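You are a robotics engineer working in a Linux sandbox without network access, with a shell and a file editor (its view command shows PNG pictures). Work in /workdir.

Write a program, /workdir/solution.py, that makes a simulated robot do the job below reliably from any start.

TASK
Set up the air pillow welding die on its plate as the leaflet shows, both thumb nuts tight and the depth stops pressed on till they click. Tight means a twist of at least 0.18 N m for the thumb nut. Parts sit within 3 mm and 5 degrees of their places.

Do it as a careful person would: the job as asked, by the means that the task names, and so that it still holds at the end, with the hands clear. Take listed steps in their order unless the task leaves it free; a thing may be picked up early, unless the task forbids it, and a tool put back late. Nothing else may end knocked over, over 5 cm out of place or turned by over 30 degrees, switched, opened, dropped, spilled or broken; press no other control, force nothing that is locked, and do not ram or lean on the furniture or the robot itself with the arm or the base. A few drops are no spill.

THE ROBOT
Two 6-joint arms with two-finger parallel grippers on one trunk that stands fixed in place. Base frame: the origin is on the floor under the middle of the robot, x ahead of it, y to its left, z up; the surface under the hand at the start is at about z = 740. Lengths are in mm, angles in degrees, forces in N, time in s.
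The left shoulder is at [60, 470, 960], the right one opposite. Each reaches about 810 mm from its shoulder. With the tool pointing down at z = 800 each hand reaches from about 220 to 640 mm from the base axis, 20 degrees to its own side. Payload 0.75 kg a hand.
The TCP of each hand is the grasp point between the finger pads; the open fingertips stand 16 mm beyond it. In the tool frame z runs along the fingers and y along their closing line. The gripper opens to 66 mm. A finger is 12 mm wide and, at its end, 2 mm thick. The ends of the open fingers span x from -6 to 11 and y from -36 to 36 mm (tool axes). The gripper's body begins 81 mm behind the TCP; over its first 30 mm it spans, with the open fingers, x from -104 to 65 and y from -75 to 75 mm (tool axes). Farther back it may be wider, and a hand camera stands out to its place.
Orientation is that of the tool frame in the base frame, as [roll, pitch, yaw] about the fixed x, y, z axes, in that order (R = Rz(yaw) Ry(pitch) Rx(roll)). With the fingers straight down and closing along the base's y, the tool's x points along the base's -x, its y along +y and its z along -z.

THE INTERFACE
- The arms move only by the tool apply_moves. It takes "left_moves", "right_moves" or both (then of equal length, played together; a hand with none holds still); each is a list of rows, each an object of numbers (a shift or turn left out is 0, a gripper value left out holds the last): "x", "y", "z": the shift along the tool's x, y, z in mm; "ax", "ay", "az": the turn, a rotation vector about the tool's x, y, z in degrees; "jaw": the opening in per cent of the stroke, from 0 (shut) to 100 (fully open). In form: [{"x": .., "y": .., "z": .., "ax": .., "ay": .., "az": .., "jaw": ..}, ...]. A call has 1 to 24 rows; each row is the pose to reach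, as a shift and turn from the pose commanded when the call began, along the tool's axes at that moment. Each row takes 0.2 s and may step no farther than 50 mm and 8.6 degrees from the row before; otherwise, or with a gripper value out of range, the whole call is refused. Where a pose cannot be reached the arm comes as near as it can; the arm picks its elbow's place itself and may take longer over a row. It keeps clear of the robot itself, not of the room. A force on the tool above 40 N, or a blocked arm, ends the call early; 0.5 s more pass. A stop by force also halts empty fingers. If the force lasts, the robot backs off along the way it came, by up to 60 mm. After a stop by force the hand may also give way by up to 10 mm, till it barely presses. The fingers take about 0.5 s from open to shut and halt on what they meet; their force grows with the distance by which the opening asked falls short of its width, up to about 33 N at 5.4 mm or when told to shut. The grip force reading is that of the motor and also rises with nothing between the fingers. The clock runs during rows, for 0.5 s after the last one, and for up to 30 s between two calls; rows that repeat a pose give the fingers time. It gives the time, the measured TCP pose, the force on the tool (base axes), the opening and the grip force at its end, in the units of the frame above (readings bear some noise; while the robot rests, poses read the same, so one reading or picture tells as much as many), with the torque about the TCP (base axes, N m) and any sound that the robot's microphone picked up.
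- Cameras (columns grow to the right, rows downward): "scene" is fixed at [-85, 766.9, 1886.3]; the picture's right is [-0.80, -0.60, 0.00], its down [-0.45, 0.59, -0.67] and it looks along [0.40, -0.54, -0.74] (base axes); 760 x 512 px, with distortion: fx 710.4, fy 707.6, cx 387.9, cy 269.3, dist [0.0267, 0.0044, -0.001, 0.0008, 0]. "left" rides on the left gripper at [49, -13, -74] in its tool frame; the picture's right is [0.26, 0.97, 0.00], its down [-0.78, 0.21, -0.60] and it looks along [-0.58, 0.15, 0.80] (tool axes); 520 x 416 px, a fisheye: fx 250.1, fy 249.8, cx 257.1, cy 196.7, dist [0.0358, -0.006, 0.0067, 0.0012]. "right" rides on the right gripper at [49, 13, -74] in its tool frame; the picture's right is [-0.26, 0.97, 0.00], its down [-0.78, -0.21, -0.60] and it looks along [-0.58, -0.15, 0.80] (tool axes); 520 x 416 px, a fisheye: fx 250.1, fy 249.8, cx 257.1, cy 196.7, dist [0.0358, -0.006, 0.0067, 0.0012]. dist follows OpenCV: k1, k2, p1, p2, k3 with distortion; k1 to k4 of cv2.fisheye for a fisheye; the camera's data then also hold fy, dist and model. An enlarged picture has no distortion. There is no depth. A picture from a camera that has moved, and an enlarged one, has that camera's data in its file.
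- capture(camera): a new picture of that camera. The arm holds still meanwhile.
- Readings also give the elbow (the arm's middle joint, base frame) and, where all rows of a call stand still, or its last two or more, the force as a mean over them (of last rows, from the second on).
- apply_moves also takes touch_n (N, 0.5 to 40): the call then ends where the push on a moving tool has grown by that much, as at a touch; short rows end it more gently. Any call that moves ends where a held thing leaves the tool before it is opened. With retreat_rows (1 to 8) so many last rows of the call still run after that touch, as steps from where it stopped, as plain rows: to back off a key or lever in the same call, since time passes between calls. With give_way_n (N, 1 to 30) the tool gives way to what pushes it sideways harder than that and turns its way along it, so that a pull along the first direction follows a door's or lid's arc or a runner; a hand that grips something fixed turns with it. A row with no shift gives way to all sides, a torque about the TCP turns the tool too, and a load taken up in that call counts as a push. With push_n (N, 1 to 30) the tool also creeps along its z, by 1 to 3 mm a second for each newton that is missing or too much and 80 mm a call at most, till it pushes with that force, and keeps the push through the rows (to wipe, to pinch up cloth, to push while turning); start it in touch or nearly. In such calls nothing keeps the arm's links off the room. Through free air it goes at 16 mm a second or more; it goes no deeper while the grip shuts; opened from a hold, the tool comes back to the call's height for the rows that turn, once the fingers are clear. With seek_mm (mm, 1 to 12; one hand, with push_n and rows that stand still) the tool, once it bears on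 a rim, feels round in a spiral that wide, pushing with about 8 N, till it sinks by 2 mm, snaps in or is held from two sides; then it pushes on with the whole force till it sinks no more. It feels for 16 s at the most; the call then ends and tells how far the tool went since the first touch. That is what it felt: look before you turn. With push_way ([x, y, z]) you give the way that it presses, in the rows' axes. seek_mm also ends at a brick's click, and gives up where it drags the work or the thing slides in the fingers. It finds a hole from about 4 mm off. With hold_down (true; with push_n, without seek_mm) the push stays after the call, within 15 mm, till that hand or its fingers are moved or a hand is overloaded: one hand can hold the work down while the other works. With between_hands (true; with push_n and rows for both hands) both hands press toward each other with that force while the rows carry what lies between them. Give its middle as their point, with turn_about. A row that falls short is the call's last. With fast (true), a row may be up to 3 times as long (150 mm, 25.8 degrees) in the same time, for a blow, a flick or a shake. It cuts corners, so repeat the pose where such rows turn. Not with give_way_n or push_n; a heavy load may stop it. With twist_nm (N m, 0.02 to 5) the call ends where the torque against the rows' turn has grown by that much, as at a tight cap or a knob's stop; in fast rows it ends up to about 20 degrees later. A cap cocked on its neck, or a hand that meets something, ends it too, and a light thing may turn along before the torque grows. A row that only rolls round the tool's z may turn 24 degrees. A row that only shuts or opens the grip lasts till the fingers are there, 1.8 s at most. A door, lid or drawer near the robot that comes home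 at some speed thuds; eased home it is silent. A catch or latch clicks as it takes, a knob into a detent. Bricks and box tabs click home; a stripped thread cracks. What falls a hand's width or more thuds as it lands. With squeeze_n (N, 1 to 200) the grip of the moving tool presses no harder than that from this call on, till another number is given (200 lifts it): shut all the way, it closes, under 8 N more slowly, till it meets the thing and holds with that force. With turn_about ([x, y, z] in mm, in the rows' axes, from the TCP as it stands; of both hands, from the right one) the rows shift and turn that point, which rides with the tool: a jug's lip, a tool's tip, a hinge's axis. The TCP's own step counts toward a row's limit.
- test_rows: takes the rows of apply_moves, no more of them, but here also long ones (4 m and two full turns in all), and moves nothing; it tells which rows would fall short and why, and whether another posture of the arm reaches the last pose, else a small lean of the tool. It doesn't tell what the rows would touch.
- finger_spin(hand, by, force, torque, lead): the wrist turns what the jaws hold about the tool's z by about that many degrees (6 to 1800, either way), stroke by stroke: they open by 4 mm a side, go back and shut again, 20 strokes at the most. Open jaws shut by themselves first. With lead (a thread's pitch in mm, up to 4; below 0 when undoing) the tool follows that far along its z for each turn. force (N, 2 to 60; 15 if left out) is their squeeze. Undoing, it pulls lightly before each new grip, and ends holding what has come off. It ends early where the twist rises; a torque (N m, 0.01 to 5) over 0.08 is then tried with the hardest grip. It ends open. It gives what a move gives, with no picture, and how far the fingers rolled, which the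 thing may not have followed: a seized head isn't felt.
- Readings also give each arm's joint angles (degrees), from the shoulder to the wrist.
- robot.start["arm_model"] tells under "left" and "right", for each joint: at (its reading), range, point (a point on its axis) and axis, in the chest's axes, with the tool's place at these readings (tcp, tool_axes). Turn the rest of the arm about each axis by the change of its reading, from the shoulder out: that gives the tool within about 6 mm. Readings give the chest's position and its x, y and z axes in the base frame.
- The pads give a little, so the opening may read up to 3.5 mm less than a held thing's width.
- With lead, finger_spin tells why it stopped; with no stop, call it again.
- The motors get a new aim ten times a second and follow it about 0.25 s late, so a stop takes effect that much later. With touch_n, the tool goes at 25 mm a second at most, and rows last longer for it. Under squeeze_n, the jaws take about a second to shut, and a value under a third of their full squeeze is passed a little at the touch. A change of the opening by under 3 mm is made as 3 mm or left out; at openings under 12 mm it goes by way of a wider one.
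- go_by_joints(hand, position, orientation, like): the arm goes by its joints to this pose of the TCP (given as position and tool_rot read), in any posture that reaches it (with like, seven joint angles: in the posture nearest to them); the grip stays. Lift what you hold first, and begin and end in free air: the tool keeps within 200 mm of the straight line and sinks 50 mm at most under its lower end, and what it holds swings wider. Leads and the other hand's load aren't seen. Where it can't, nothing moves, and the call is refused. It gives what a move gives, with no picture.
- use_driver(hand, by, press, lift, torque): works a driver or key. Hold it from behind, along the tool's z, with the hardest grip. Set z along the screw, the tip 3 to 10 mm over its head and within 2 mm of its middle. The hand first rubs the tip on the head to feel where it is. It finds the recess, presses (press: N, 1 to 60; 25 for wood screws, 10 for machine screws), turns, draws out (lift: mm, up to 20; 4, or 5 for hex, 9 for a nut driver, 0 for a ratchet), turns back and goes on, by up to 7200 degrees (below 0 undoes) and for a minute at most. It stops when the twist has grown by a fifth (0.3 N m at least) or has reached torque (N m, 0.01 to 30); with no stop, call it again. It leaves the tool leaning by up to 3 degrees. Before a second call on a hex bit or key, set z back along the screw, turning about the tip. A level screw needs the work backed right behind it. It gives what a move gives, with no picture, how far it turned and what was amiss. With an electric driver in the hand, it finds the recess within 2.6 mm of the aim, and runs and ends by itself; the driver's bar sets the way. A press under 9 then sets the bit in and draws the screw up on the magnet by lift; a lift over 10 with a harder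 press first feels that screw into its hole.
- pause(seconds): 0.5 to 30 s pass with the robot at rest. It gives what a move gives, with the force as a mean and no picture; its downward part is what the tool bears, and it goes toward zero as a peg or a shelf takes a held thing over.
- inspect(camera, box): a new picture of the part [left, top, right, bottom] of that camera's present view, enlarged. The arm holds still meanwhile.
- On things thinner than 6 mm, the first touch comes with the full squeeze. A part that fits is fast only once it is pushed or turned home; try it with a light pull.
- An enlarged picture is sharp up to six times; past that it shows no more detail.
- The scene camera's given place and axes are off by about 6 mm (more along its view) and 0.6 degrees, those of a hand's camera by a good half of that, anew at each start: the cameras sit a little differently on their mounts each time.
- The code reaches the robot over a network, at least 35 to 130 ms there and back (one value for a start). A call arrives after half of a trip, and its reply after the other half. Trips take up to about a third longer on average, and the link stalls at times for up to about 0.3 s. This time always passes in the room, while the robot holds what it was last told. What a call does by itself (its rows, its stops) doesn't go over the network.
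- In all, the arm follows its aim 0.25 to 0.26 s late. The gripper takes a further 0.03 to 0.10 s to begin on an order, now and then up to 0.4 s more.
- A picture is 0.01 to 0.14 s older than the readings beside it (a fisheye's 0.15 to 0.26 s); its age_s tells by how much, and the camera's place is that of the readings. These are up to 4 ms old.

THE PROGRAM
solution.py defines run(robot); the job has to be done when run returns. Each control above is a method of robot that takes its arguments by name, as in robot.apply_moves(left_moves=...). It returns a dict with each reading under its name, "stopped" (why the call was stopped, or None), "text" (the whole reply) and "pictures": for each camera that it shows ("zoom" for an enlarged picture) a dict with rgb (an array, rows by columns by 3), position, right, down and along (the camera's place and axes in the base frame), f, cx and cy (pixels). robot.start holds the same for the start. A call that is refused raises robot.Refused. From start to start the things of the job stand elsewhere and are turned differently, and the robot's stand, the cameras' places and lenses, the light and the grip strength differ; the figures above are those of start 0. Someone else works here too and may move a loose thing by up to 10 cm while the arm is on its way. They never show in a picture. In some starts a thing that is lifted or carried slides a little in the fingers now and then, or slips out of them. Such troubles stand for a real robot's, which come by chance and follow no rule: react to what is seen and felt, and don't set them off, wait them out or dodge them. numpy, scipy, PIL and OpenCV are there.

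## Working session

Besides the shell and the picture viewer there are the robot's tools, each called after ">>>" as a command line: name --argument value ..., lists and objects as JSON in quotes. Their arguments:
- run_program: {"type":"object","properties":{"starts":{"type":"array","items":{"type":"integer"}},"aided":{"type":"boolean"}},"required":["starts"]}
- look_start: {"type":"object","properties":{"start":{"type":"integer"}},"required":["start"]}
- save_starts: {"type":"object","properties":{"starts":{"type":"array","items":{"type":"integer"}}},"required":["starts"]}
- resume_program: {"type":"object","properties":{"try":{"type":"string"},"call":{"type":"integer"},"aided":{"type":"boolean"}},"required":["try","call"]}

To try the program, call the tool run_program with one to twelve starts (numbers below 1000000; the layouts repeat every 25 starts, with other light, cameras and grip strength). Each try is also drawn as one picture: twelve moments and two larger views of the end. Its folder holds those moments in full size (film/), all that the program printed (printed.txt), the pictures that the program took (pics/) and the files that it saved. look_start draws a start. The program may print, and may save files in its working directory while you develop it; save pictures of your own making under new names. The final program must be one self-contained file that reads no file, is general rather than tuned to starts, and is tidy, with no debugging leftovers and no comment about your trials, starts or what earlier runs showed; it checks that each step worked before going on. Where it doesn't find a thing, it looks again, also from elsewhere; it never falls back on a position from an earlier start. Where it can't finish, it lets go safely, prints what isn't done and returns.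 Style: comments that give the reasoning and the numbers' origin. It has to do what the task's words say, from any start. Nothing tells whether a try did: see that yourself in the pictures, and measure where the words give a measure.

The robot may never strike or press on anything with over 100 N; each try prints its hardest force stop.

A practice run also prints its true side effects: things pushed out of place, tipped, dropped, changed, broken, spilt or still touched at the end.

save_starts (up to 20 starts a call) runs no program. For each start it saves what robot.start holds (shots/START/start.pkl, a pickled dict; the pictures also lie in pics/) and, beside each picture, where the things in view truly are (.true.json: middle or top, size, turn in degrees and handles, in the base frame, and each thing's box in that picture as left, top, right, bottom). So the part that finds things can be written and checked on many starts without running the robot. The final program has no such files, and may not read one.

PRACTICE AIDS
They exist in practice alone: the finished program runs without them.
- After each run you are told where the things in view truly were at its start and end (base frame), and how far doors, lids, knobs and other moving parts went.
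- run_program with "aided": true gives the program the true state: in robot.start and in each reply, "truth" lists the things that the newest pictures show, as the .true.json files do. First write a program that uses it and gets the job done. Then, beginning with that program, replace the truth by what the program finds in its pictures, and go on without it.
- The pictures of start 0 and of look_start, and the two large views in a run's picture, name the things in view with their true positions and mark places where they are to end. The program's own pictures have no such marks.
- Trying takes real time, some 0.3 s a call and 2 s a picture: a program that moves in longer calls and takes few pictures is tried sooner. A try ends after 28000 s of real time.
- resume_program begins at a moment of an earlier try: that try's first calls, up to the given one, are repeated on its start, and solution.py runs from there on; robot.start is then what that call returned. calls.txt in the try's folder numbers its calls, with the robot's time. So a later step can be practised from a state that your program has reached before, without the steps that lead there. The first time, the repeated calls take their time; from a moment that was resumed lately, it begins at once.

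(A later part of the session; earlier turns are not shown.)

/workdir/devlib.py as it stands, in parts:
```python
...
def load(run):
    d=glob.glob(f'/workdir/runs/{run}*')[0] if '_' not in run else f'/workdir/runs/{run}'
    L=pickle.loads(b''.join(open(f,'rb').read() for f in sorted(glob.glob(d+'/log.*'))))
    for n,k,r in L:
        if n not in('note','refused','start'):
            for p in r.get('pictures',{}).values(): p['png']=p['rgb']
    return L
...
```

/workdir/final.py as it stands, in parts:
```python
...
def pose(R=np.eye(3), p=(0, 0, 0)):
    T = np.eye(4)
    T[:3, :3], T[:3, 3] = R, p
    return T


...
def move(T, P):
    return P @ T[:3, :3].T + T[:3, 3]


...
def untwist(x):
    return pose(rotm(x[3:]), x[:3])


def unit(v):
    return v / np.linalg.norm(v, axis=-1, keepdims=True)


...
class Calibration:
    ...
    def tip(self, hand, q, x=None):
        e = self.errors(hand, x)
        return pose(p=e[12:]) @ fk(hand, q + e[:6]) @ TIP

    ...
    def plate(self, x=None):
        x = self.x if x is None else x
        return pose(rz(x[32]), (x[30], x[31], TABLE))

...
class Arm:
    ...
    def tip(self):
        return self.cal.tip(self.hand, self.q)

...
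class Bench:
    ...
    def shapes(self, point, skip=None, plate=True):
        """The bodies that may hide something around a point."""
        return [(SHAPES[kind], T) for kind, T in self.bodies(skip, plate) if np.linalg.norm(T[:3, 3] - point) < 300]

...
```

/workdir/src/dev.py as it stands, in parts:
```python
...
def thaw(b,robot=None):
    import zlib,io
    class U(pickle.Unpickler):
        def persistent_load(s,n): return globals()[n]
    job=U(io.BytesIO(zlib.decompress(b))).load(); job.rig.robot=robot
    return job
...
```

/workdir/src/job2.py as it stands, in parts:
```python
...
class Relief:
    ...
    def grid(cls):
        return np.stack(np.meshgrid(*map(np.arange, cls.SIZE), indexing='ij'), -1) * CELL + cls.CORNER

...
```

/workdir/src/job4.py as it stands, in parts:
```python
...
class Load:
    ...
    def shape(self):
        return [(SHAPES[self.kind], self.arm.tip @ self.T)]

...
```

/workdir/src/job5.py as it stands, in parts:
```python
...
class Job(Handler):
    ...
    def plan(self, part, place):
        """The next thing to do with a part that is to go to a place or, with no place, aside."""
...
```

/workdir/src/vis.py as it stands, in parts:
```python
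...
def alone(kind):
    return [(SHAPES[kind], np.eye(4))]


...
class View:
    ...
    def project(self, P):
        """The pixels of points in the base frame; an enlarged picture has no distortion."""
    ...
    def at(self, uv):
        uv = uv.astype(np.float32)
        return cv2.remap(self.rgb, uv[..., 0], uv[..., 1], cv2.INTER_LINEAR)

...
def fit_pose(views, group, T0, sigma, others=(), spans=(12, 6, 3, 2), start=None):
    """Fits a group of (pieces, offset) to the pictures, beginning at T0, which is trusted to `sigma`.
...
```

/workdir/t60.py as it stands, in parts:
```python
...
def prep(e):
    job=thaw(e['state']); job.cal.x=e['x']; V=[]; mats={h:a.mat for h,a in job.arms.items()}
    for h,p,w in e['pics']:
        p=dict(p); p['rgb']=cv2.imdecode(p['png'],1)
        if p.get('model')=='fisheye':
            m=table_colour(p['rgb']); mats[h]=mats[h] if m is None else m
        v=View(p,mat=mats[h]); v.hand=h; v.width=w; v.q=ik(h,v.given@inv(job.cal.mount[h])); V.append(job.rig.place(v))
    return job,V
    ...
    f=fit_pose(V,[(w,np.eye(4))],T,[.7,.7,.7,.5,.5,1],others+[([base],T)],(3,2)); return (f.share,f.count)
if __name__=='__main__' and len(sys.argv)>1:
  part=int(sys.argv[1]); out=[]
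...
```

View /workdir/pics/a.png

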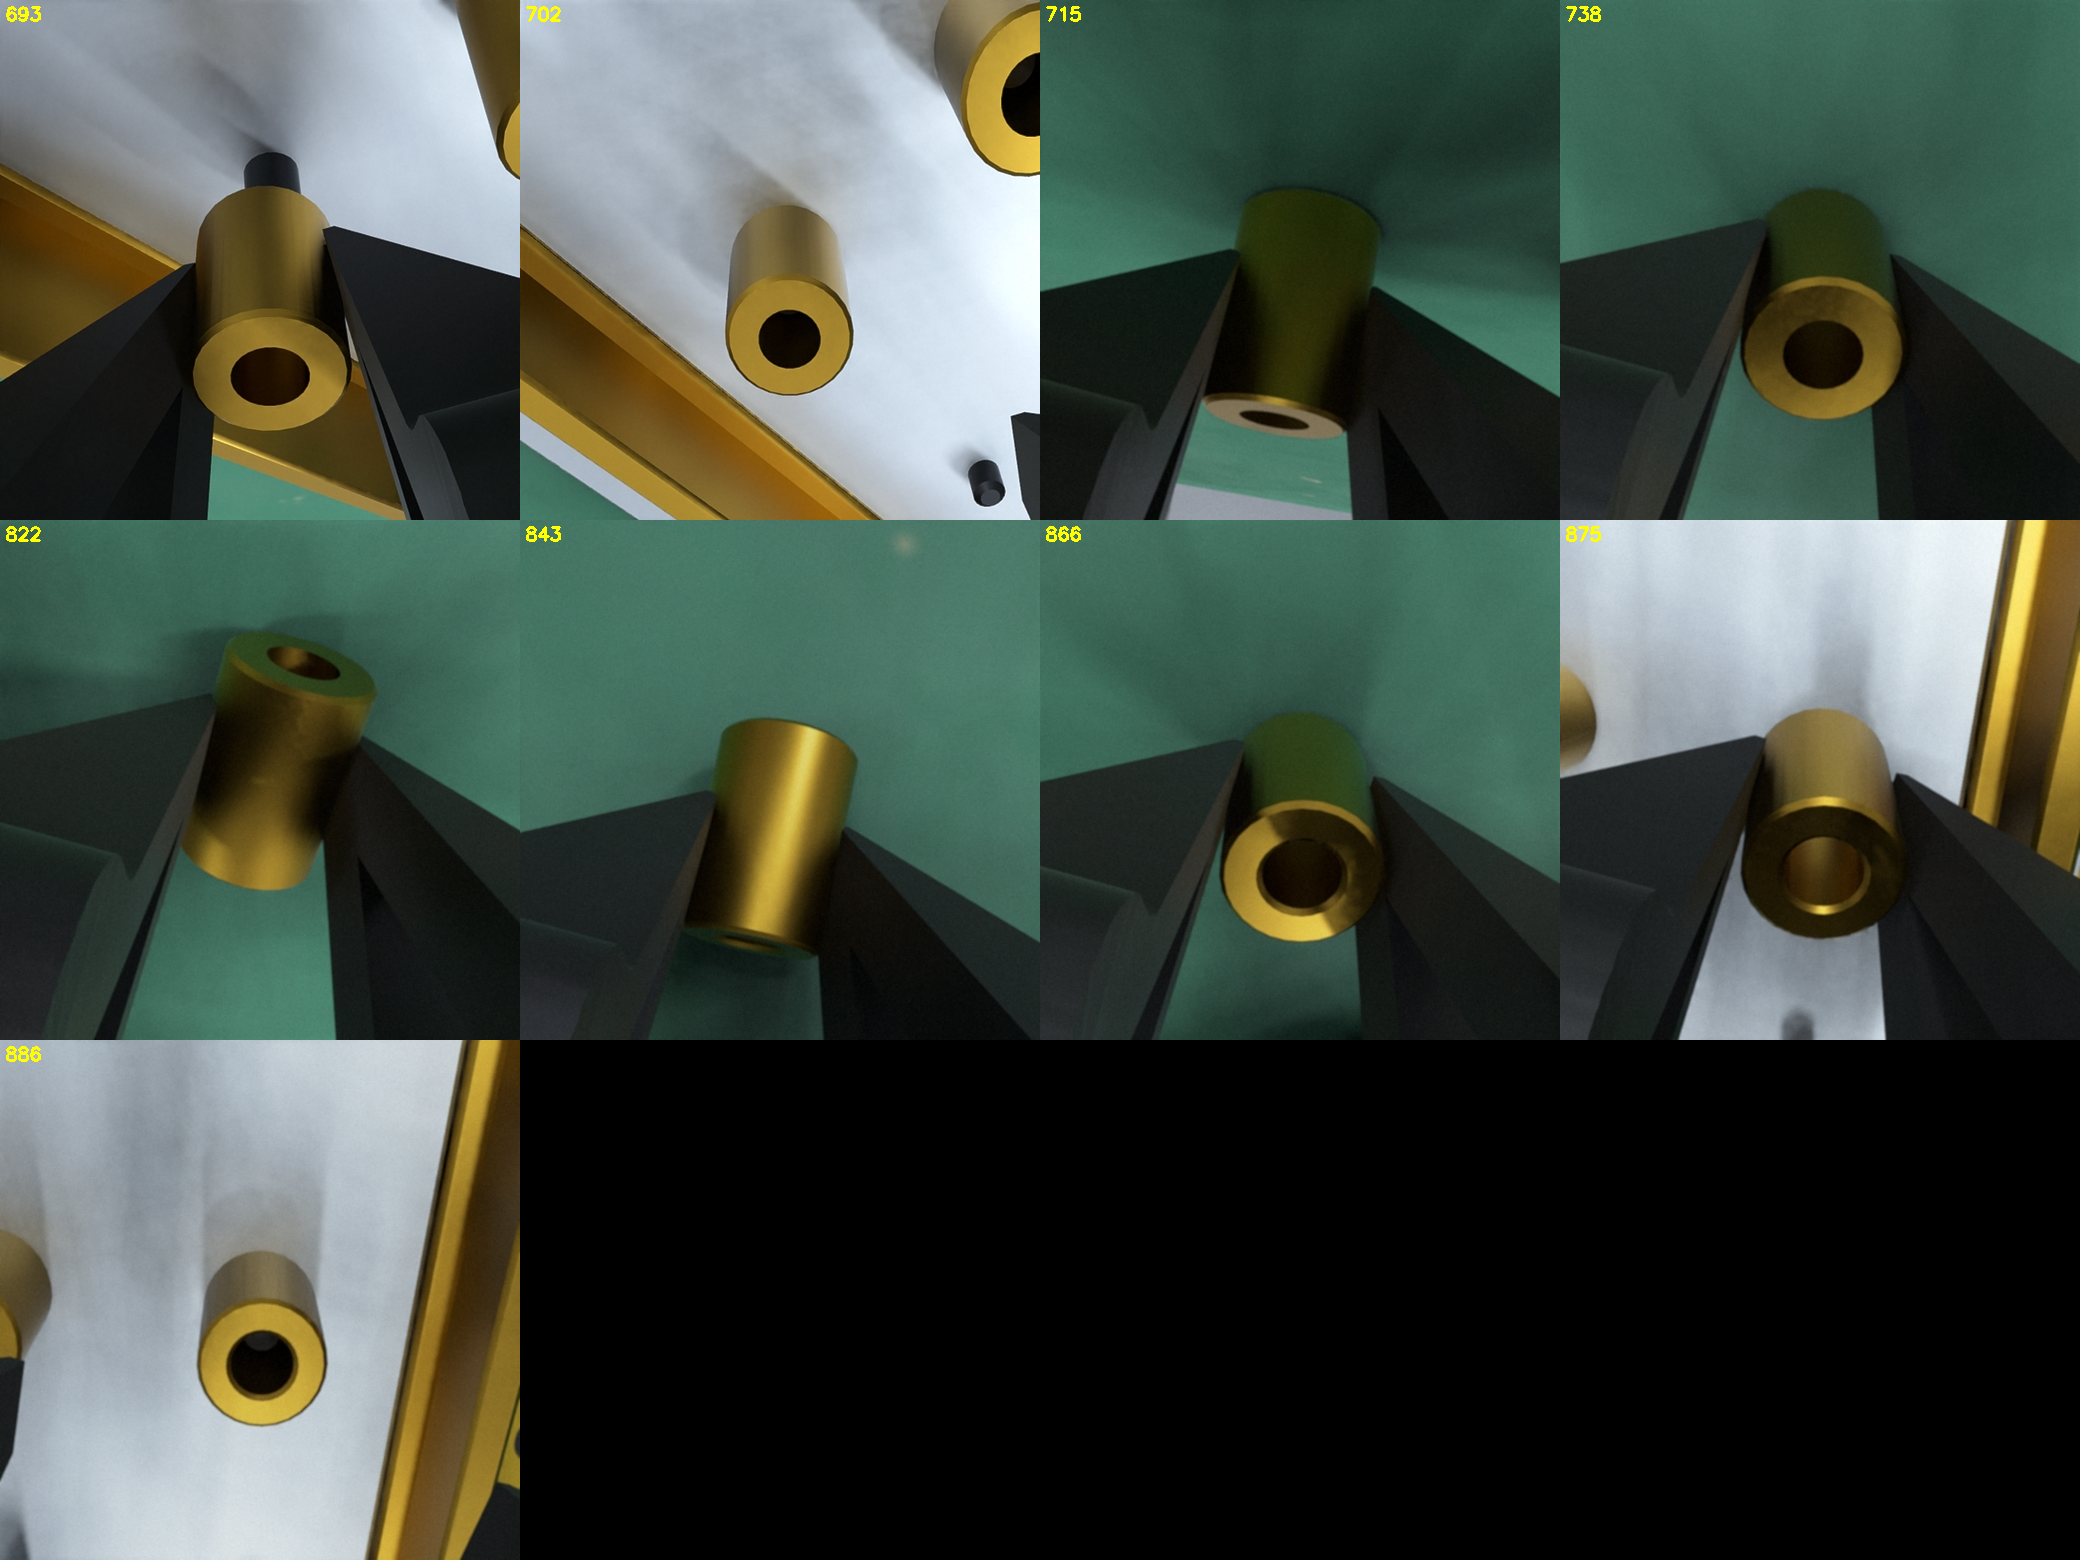

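```bash
cd /workdir; cat > t61.py <<'E'
exec(open('devlib.py').read())
# zooms of rings, buttons and bars in the fingers or seated, with a flag for 'was dropped before'
part=int(sys.argv[1]); import os; os.makedirs('tubd',exist_ok=True)
for d in sorted(sum((glob.glob(f'runs/{r}*') for r in ('039','040','041','042','043','044','045','046','047')),[]))[part::2]:
    if not glob.glob(d+'/log.*'): continue
    L=load(d.split('/')[1]); recent=[]; last=None; st=None; x=None; out=[]; tr=[]
    for n,k,r in L:
        if n in('capture','inspect'):
            p=dict(list(r['pictures'].values())[0]); p.pop('rgb')
            recent.append((k['camera'],p,last[k['camera']+'_width'])); recent=recent[-2:]
        elif n not in('note','refused') and 'left_position' in r: last=r
        if n!='note': continue
        if k=='ck': st=r['state']; x=thaw(st).cal.x.copy()
        if k=='plate': x=r['x']
        if k=='close' and r['found'][0] in('ring','button','bar') and r['found'][1]>0.45: tr.append((r['call'],r['found'][0],round(r['T'][2,2],1)))
        if k=='plan': plan=r; first=True
        if k=='shut': shut=r
        if k=='load' and r['kind'] in('ring','button','bar') and st:
            if first: taken=shut['held']@untwist(r['d'])
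            out.append(dict(tag='taken' if first else 'carried',kind=r['kind'],state=st,x=x,pics=list(recent),held=taken if first else taken@untwist(r['d']),call=r['call'],up=plan['T'][2,2],tilt=plan['tilt'],after=[t for t in tr if t[1]==r['kind']])); first=False
        if k=='seat' and r['kind'] in('ring','button','bar') and st:
            out.append(dict(tag='seat',kind=r['kind'],state=st,x=x,pics=list(recent),T=plan['end'],error=r['error'],call=r['call'],after=[t for t in tr if t[1]==r['kind']]))
    if tr: print(d[5:],tr,flush=True)
    pickle.dump(out,open(f'tubd/{d[5:]}.pk','wb')); del L
E
export OMP_NUM_THREADS=1; (python t61.py 0 > _a.txt & python t61.py 1 > _b.txt; wait); cat _a.txt _b.txt | sed 's/np.float64//g' | sort; ls tubd | wc -l
```

```text
039_start30 [(685, 'ring', (1.0))]
039_start38 [(798, 'ring', (1.0))]
039_start39 [(666, 'ring', (1.0))]
039_start42 [(1083, 'bar', (1.0))]
039_start44 [(894, 'bar', (1.0))]
042_start33 [(810, 'bar', (1.0))]
042_start52 [(864, 'bar', (-0.9)), (905, 'bar', (1.0))]
042_start60 [(769, 'button', (-0.0))]
043_start76 [(923, 'bar', (1.0)), (960, 'bar', (1.0))]
043_start89 [(760, 'button', (1.0))]
043_start93 [(770, 'ring', (1.0))]
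046_start109 [(1008, 'ring', (1.0))]
046_start118 [(789, 'button', (0.0))]
046_start119 [(892, 'bar', (1.0))]
047_start109 [(815, 'bar', (1.0))]
047_start117 [(816, 'bar', (1.0))]
047_start126 [(826, 'button', (1.0))]
047_start128 [(810, 'button', (-0.0)), (1009, 'bar', (1.0))]
70
```

```bash
cd /workdir; cat > t62.py <<'E'
exec(open('t60.py').read().split("if __name__")[0])
ims=[]
for f in sorted(glob.glob('tubd/*.pk')):
    E=pickle.load(open(f,'rb')); seen=set()
    for e in E:
        if e['after'] and e['tag']=='seat' and (e['kind'],len(e['after'])) not in seen and (e['kind']!='bar' or '52' in f or '76' in f or '128' in f):
            seen.add((e['kind'],len(e['after'])))
            im=np.ascontiguousarray(cv2.imdecode(e['pics'][1][1]['png'],1)[:,:,::-1]); cv2.putText(im,f[5:-3]+' '+str(e['call']),(5,20),0,.6,(0,0,255),2); ims.append(im)
grid(ims,4); print(len(ims))
E
python t62.py
```

```text
13
```

View /workdir/pics/a.png

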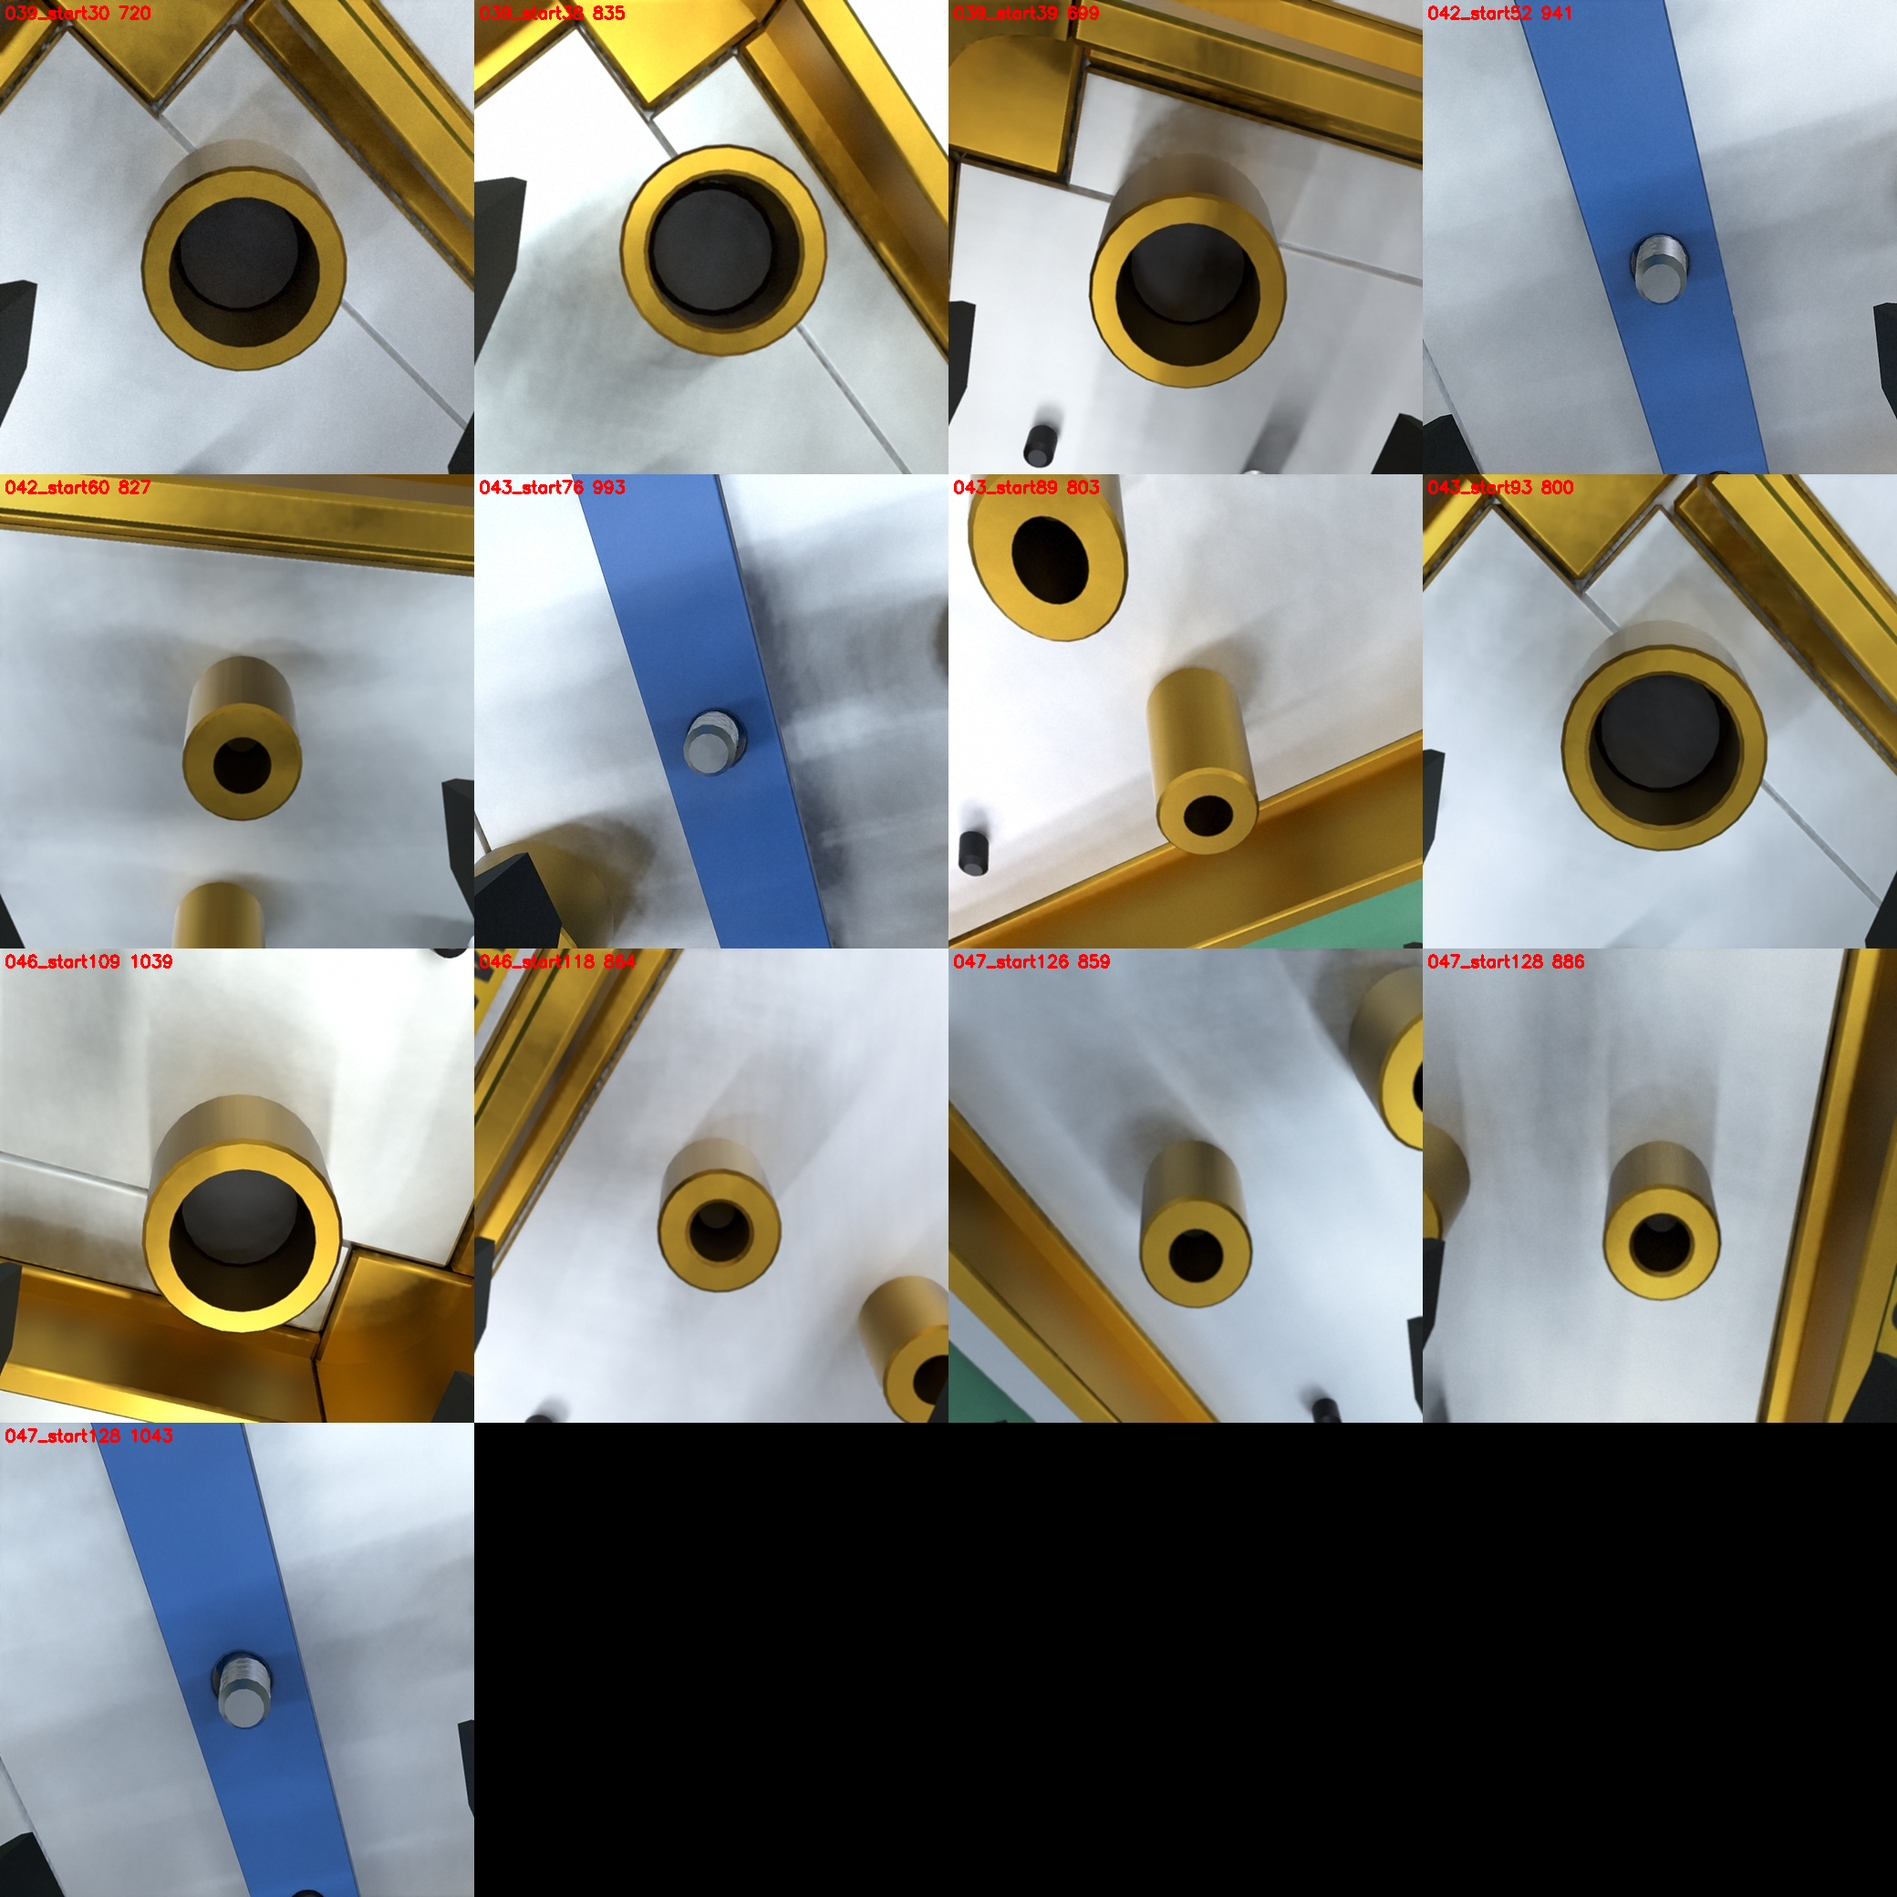

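```bash
cd /workdir; cat > t63.py <<'E'
exec(open('t60.py').read().split("if __name__")[0])
out=[]
for f in sorted(glob.glob('tubd/*.pk')):
    for e in pickle.load(open(f,'rb')):
        if e['kind']=='bar' or e['tag']=='carried': continue
        job,V=prep(e)
        if e['tag']=='seat':
            pl=min(job.places[8:12],key=lambda p:np.linalg.norm((job.cal.plate()@p.T-e['T'])[:3,3])); T=job.cal.plate()@pl.T
            T=fit_pose(V,alone(e['kind']),T,[2,2,2,2,2,3],job.shapes(T[:3,3],pl),(8,4,2,2)).T
        else:
            if e['up']<0.8: continue
            T=V[0].tip@e['held']
        v=V[1]; top=move(T,np.array([0,0,26])); ang=np.degrees(np.arccos(unit(v.pose[:3,3]-top)@T[:3,2]))
        g=np.stack(np.meshgrid(*[np.arange(-170,171)*0.1]*2),-1); P=move(T,np.dstack([g,np.full(g.shape[:2],26)]))
        out.append(dict(run=f[5:-3],call=e['call'],tag=e['tag'],kind=e['kind'],ang=ang,im=np.clip(v.at(v.project(P)),0,255).astype(np.uint8),gain=v.gain,after=e['after'],tilt=e.get('tilt')))
pickle.dump(out,open('faces.pk','wb'))
for tag in('seat','taken'):
    for kind in('ring','button'):
        a=np.array([o['ang'] for o in out if o['tag']==tag and o['kind']==kind]); print(tag,kind,len(a),np.histogram(a,range(0,100,10))[0])
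E
time python t63.py; python - <<'E'
exec(open('devlib.py').read())
F=pickle.load(open('faces.pk','rb'))
bad=lambda o:(o['run'],o['kind']) in {('039_start38','ring'),('043_start93','ring'),('046_start118','button'),('047_start128','button')} and o['after']
ims=[]
S=[o for o in F if bad(o)]+sorted([o for o in F if o['tag']=='seat' and not bad(o)],key=lambda o:-o['ang'])[:60:4]
for o in S[:30]:
    im=np.ascontiguousarray(o['im'][:,:,::-1]); cv2.putText(im,f"{o['run'][-7:]} {o['call']} {o['tag']} {o['ang']:.0f}",(5,15),0,.5,(0,0,255),1); ims.append(im)
grid(ims,6)
E
```

```text
seat ring 59 [ 1 18 40  0  0  0  0  0  0]
seat button 177 [ 0 33 86 34 22  2  0  0  0]
taken ring 61 [ 0  1 19 41  0  0  0  0  0]
taken button 209 [ 0  0 26 84 14 27 21 22 15]
real	0m28.508s
user	0m28.322s
sys	0m0.494s
```

View /workdir/pics/a.png

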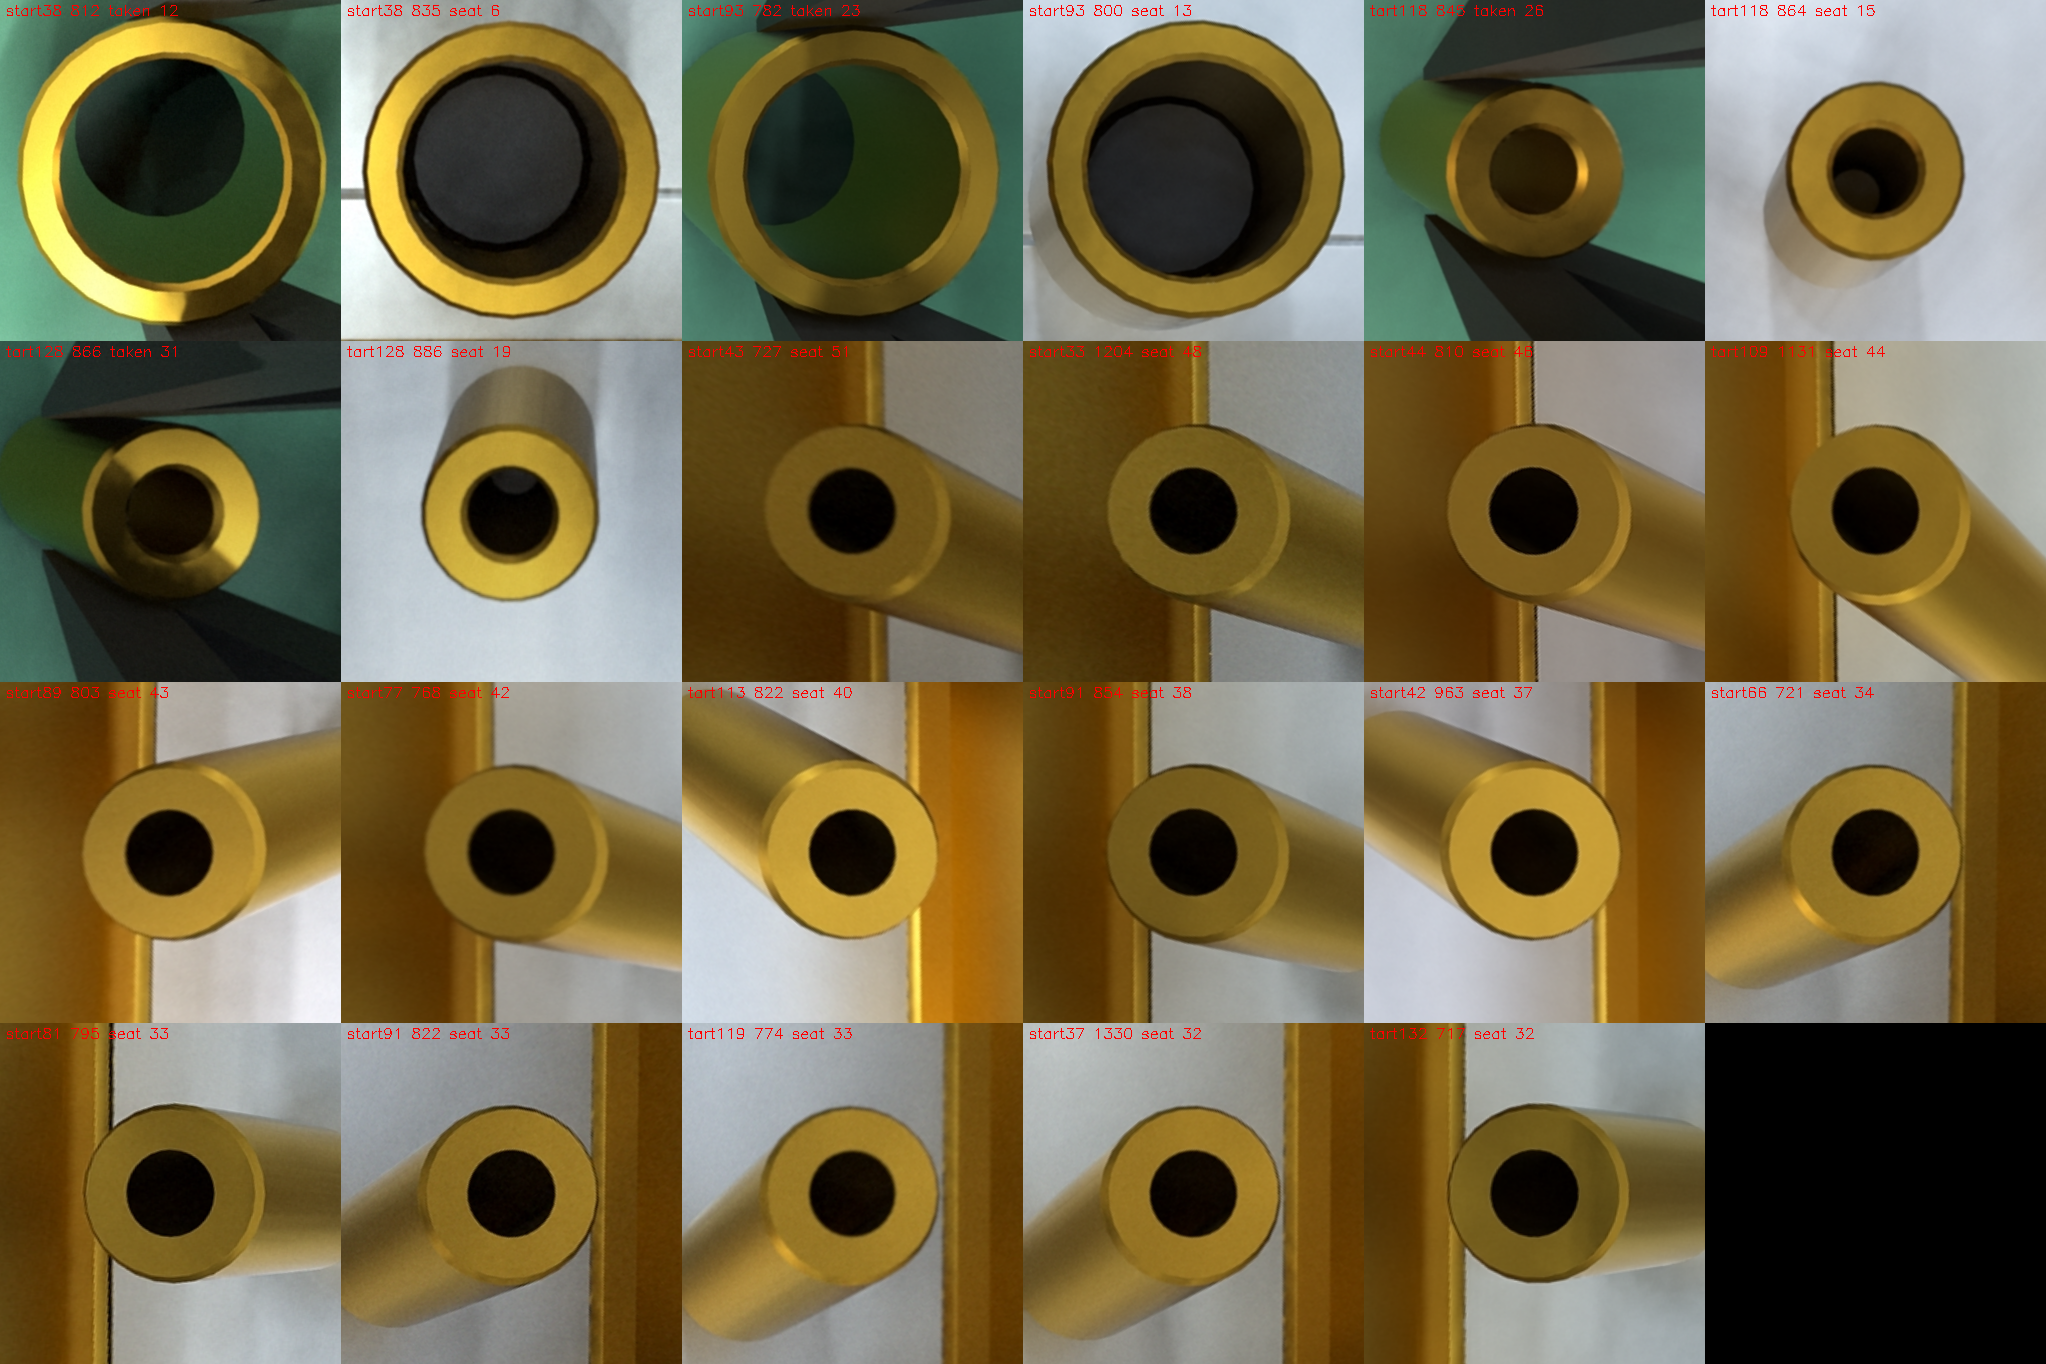

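```bash
cd /workdir; cat > t64.py <<'E'
exec(open('devlib.py').read())
F=pickle.load(open('faces.pk','rb'))
bad=lambda o:bool((o['run'],o['kind']) in {('039_start38','ring'),('043_start93','ring'),('046_start118','button'),('047_start128','button')} and o['after'])
BORE={'ring':11,'button':4.3}; OUT={'ring':15,'button':9}
def stats(o,th):
    k=o['kind']; mid=(BORE[k]+OUT[k])/2+0.1; r=mid+np.arange(-30,31)*0.1; a=np.radians(np.arange(0,360,2))
    u=(170+10*r*np.cos(a)[:,None]).astype(np.float32); v=(170+10*r*np.sin(a)[:,None]).astype(np.float32)
    I=np.log(cv2.remap(o['im'].astype(np.float32),u,v,cv2.INTER_LINEAR).sum(2).reshape(36,5,-1).mean(1)+10)
    d=np.abs(I-I[:,28:33].mean(1,keepdims=True))>th
    d[:,[0,-1]]=True
    inner=mid-0.1*np.argmax(d[:,30::-1],1); outer=mid+0.1*np.argmax(d[:,30:],1)
    return np.median(inner[:18]+inner[18:])/2-BORE[k], np.median(outer-inner)-(OUT[k]-BORE[k])
for th in (0.1,0.15,0.2):
  for tag in('seat','taken'):
    for kind in('ring','button'):
        S=[o for o in F if o['tag']==tag and o['kind']==kind and o['ang']<60]
        g=np.array([stats(o,th) for o in S if not bad(o)]); b=np.array([stats(o,th) for o in S if bad(o)])
        print(th,tag,kind,'inner good',np.percentile(g[:,0],[0,50,95,100]),'bad',b[:,0],'| width good',np.percentile(g[:,1],[0,5,50,100]),'bad',b[:,1])
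E
python t64.py
```

```text
0.1 seat ring inner good [-0.1   0.    0.05  0.05] bad [0.55 0.55] | width good [-0.7  -0.66 -0.6  -0.55] bad [-1.3 -1.2]
0.1 seat button inner good [0.05 0.1  0.2  0.6 ] bad [0.7 0.7] | width good [-0.8 -0.7 -0.7 -0.6] bad [-1.3 -1.4]
0.1 taken ring inner good [-0.3   0.1   0.65  0.82] bad [1.02 0.3 ] | width good [-1.1 -1.  -0.6 -0.5] bad [-1.1 -1.1]
0.1 taken button inner good [-0.05  0.25  1.05  1.6 ] bad [0.62 1.3 ] | width good [-2.9  -1.91 -0.7  -0.5 ] bad [-1.3 -1.7]
0.15 seat ring inner good [-0.1  -0.05  0.    0.  ] bad [0.5 0.5] | width good [-0.6 -0.6 -0.5 -0.5] bad [-1.2 -1.1]
0.15 seat button inner good [0.05 0.05 0.15 0.15] bad [0.7  0.65] | width good [-0.7 -0.6 -0.6 -0.3] bad [-1.3 -1.3]
0.15 taken ring inner good [-0.3   0.02  0.4   0.62] bad [1.   0.17] | width good [-0.7 -0.7 -0.5 -0.1] bad [-1.   -0.65]
0.15 taken button inner good [-0.05  0.1   0.75  1.05] bad [0.33 1.08] | width good [-1.95 -1.09 -0.7  -0.4 ] bad [-1.15 -1.4 ]
0.2 seat ring inner good [-0.1  -0.1  -0.05 -0.03] bad [0.5 0.5] | width good [-0.5  -0.5  -0.5  -0.45] bad [-1.1 -1.1]
0.2 seat button inner good [0.05 0.05 0.1  0.12] bad [0.6  0.65] | width good [-0.6 -0.6 -0.6 -0.2] bad [-1.2 -1.3]
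0.2 taken ring inner good [-0.33 -0.03  0.26  0.4 ] bad [ 0.95 -0.03] | width good [-0.65 -0.6  -0.45  0.3 ] bad [-1.  -0.4]
0.2 taken button inner good [-0.05  0.08  0.59  0.92] bad [0.27 0.92] | width good [-1.7  -0.78 -0.6  -0.4 ] bad [-1.  -1.3]
```

```bash
cd /workdir; ls; wc -l src/*.py; cat t64.py
```

```text
_a.txt
_b.txt
_p0.pk
_p1.pk
_q0.pk
_q1.pk
_r.py
an1.py
cal.pkl
cks.pkl
cord
devlib.py
ed.py
exp.py
expA.py
expB.py
expC.py
expD.py
faces.pk
fin.py
final.py
fr.npy
ln.py
mk.sh
mont.py
pics
res.py
runs
seatd
seatsum.pk
shots
solution.py
src
src_bak_ctx10
src_bak_ctx3
src_bak_ctx4
src_bak_ctx5
src_bak_ctx6
src_bak_ctx7
src_bak_ctx8
src_bak_ctx9
start0
t1.py
t10.py
t11.py
t12.py
t13.py
t14.py
t15.py
t16.py
t17.py
t18.py
t19.py
t2.py
t20.py
t21.py
t22.py
t23.py
t24.py
t25.py
t26.py
t27.py
t28.py
t29.py
t3.py
t30.py
t31.py
t32.py
t33.py
t34.py
t35.py
t36.py
t37.py
t38.py
t39.py
t4.py
t40.py
t41.py
t42.py
t43.py
t43_topple.txt
t44.py
t45.py
t46.py
t47.py
t48.py
t49.py
t5.py
t50.py
t51.py
t52.py
t53.py
t54.py
t55.py
t56.py
t57.py
t58.py
t59.py
t6.py
t60.py
t61.py
t62.py
t63.py
t64.py
t7.py
t8.py
t9.py
tubd
   303 src/core.py
    42 src/dev.py
   169 src/job1.py
   285 src/job2.py
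   245 src/job3.py
   301 src/job4.py
   262 src/job5.py
   158 src/kin.py
   311 src/vis.py
  2076 total
exec(open('devlib.py').read())
F=pickle.load(open('faces.pk','rb'))
bad=lambda o:bool((o['run'],o['kind']) in {('039_start38','ring'),('043_start93','ring'),('046_start118','button'),('047_start128','button')} and o['after'])
BORE={'ring':11,'button':4.3}; OUT={'ring':15,'button':9}
def stats(o,th):
    k=o['kind']; mid=(BORE[k]+OUT[k])/2+0.1; r=mid+np.arange(-30,31)*0.1; a=np.radians(np.arange(0,360,2))
    u=(170+10*r*np.cos(a)[:,None]).astype(np.float32); v=(170+10*r*np.sin(a)[:,None]).astype(np.float32)
    I=np.log(cv2.remap(o['im'].astype(np.float32),u,v,cv2.INTER_LINEAR).sum(2).reshape(36,5,-1).mean(1)+10)
    d=np.abs(I-I[:,28:33].mean(1,keepdims=True))>th
    d[:,[0,-1]]=True
    inner=mid-0.1*np.argmax(d[:,30::-1],1); outer=mid+0.1*np.argmax(d[:,30:],1)
    return np.median(inner[:18]+inner[18:])/2-BORE[k], np.median(outer-inner)-(OUT[k]-BORE[k])
for th in (0.1,0.15,0.2):
  for tag in('seat','taken'):
    for kind in('ring','button'):
        S=[o for o in F if o['tag']==tag and o['kind']==kind and o['ang']<60]
        g=np.array([stats(o,th) for o in S if not bad(o)]); b=np.array([stats(o,th) for o in S if bad(o)])
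        print(th,tag,kind,'inner good',np.percentile(g[:,0],[0,50,95,100]),'bad',b[:,0],'| width good',np.percentile(g[:,1],[0,5,50,100]),'bad',b[:,1])
```

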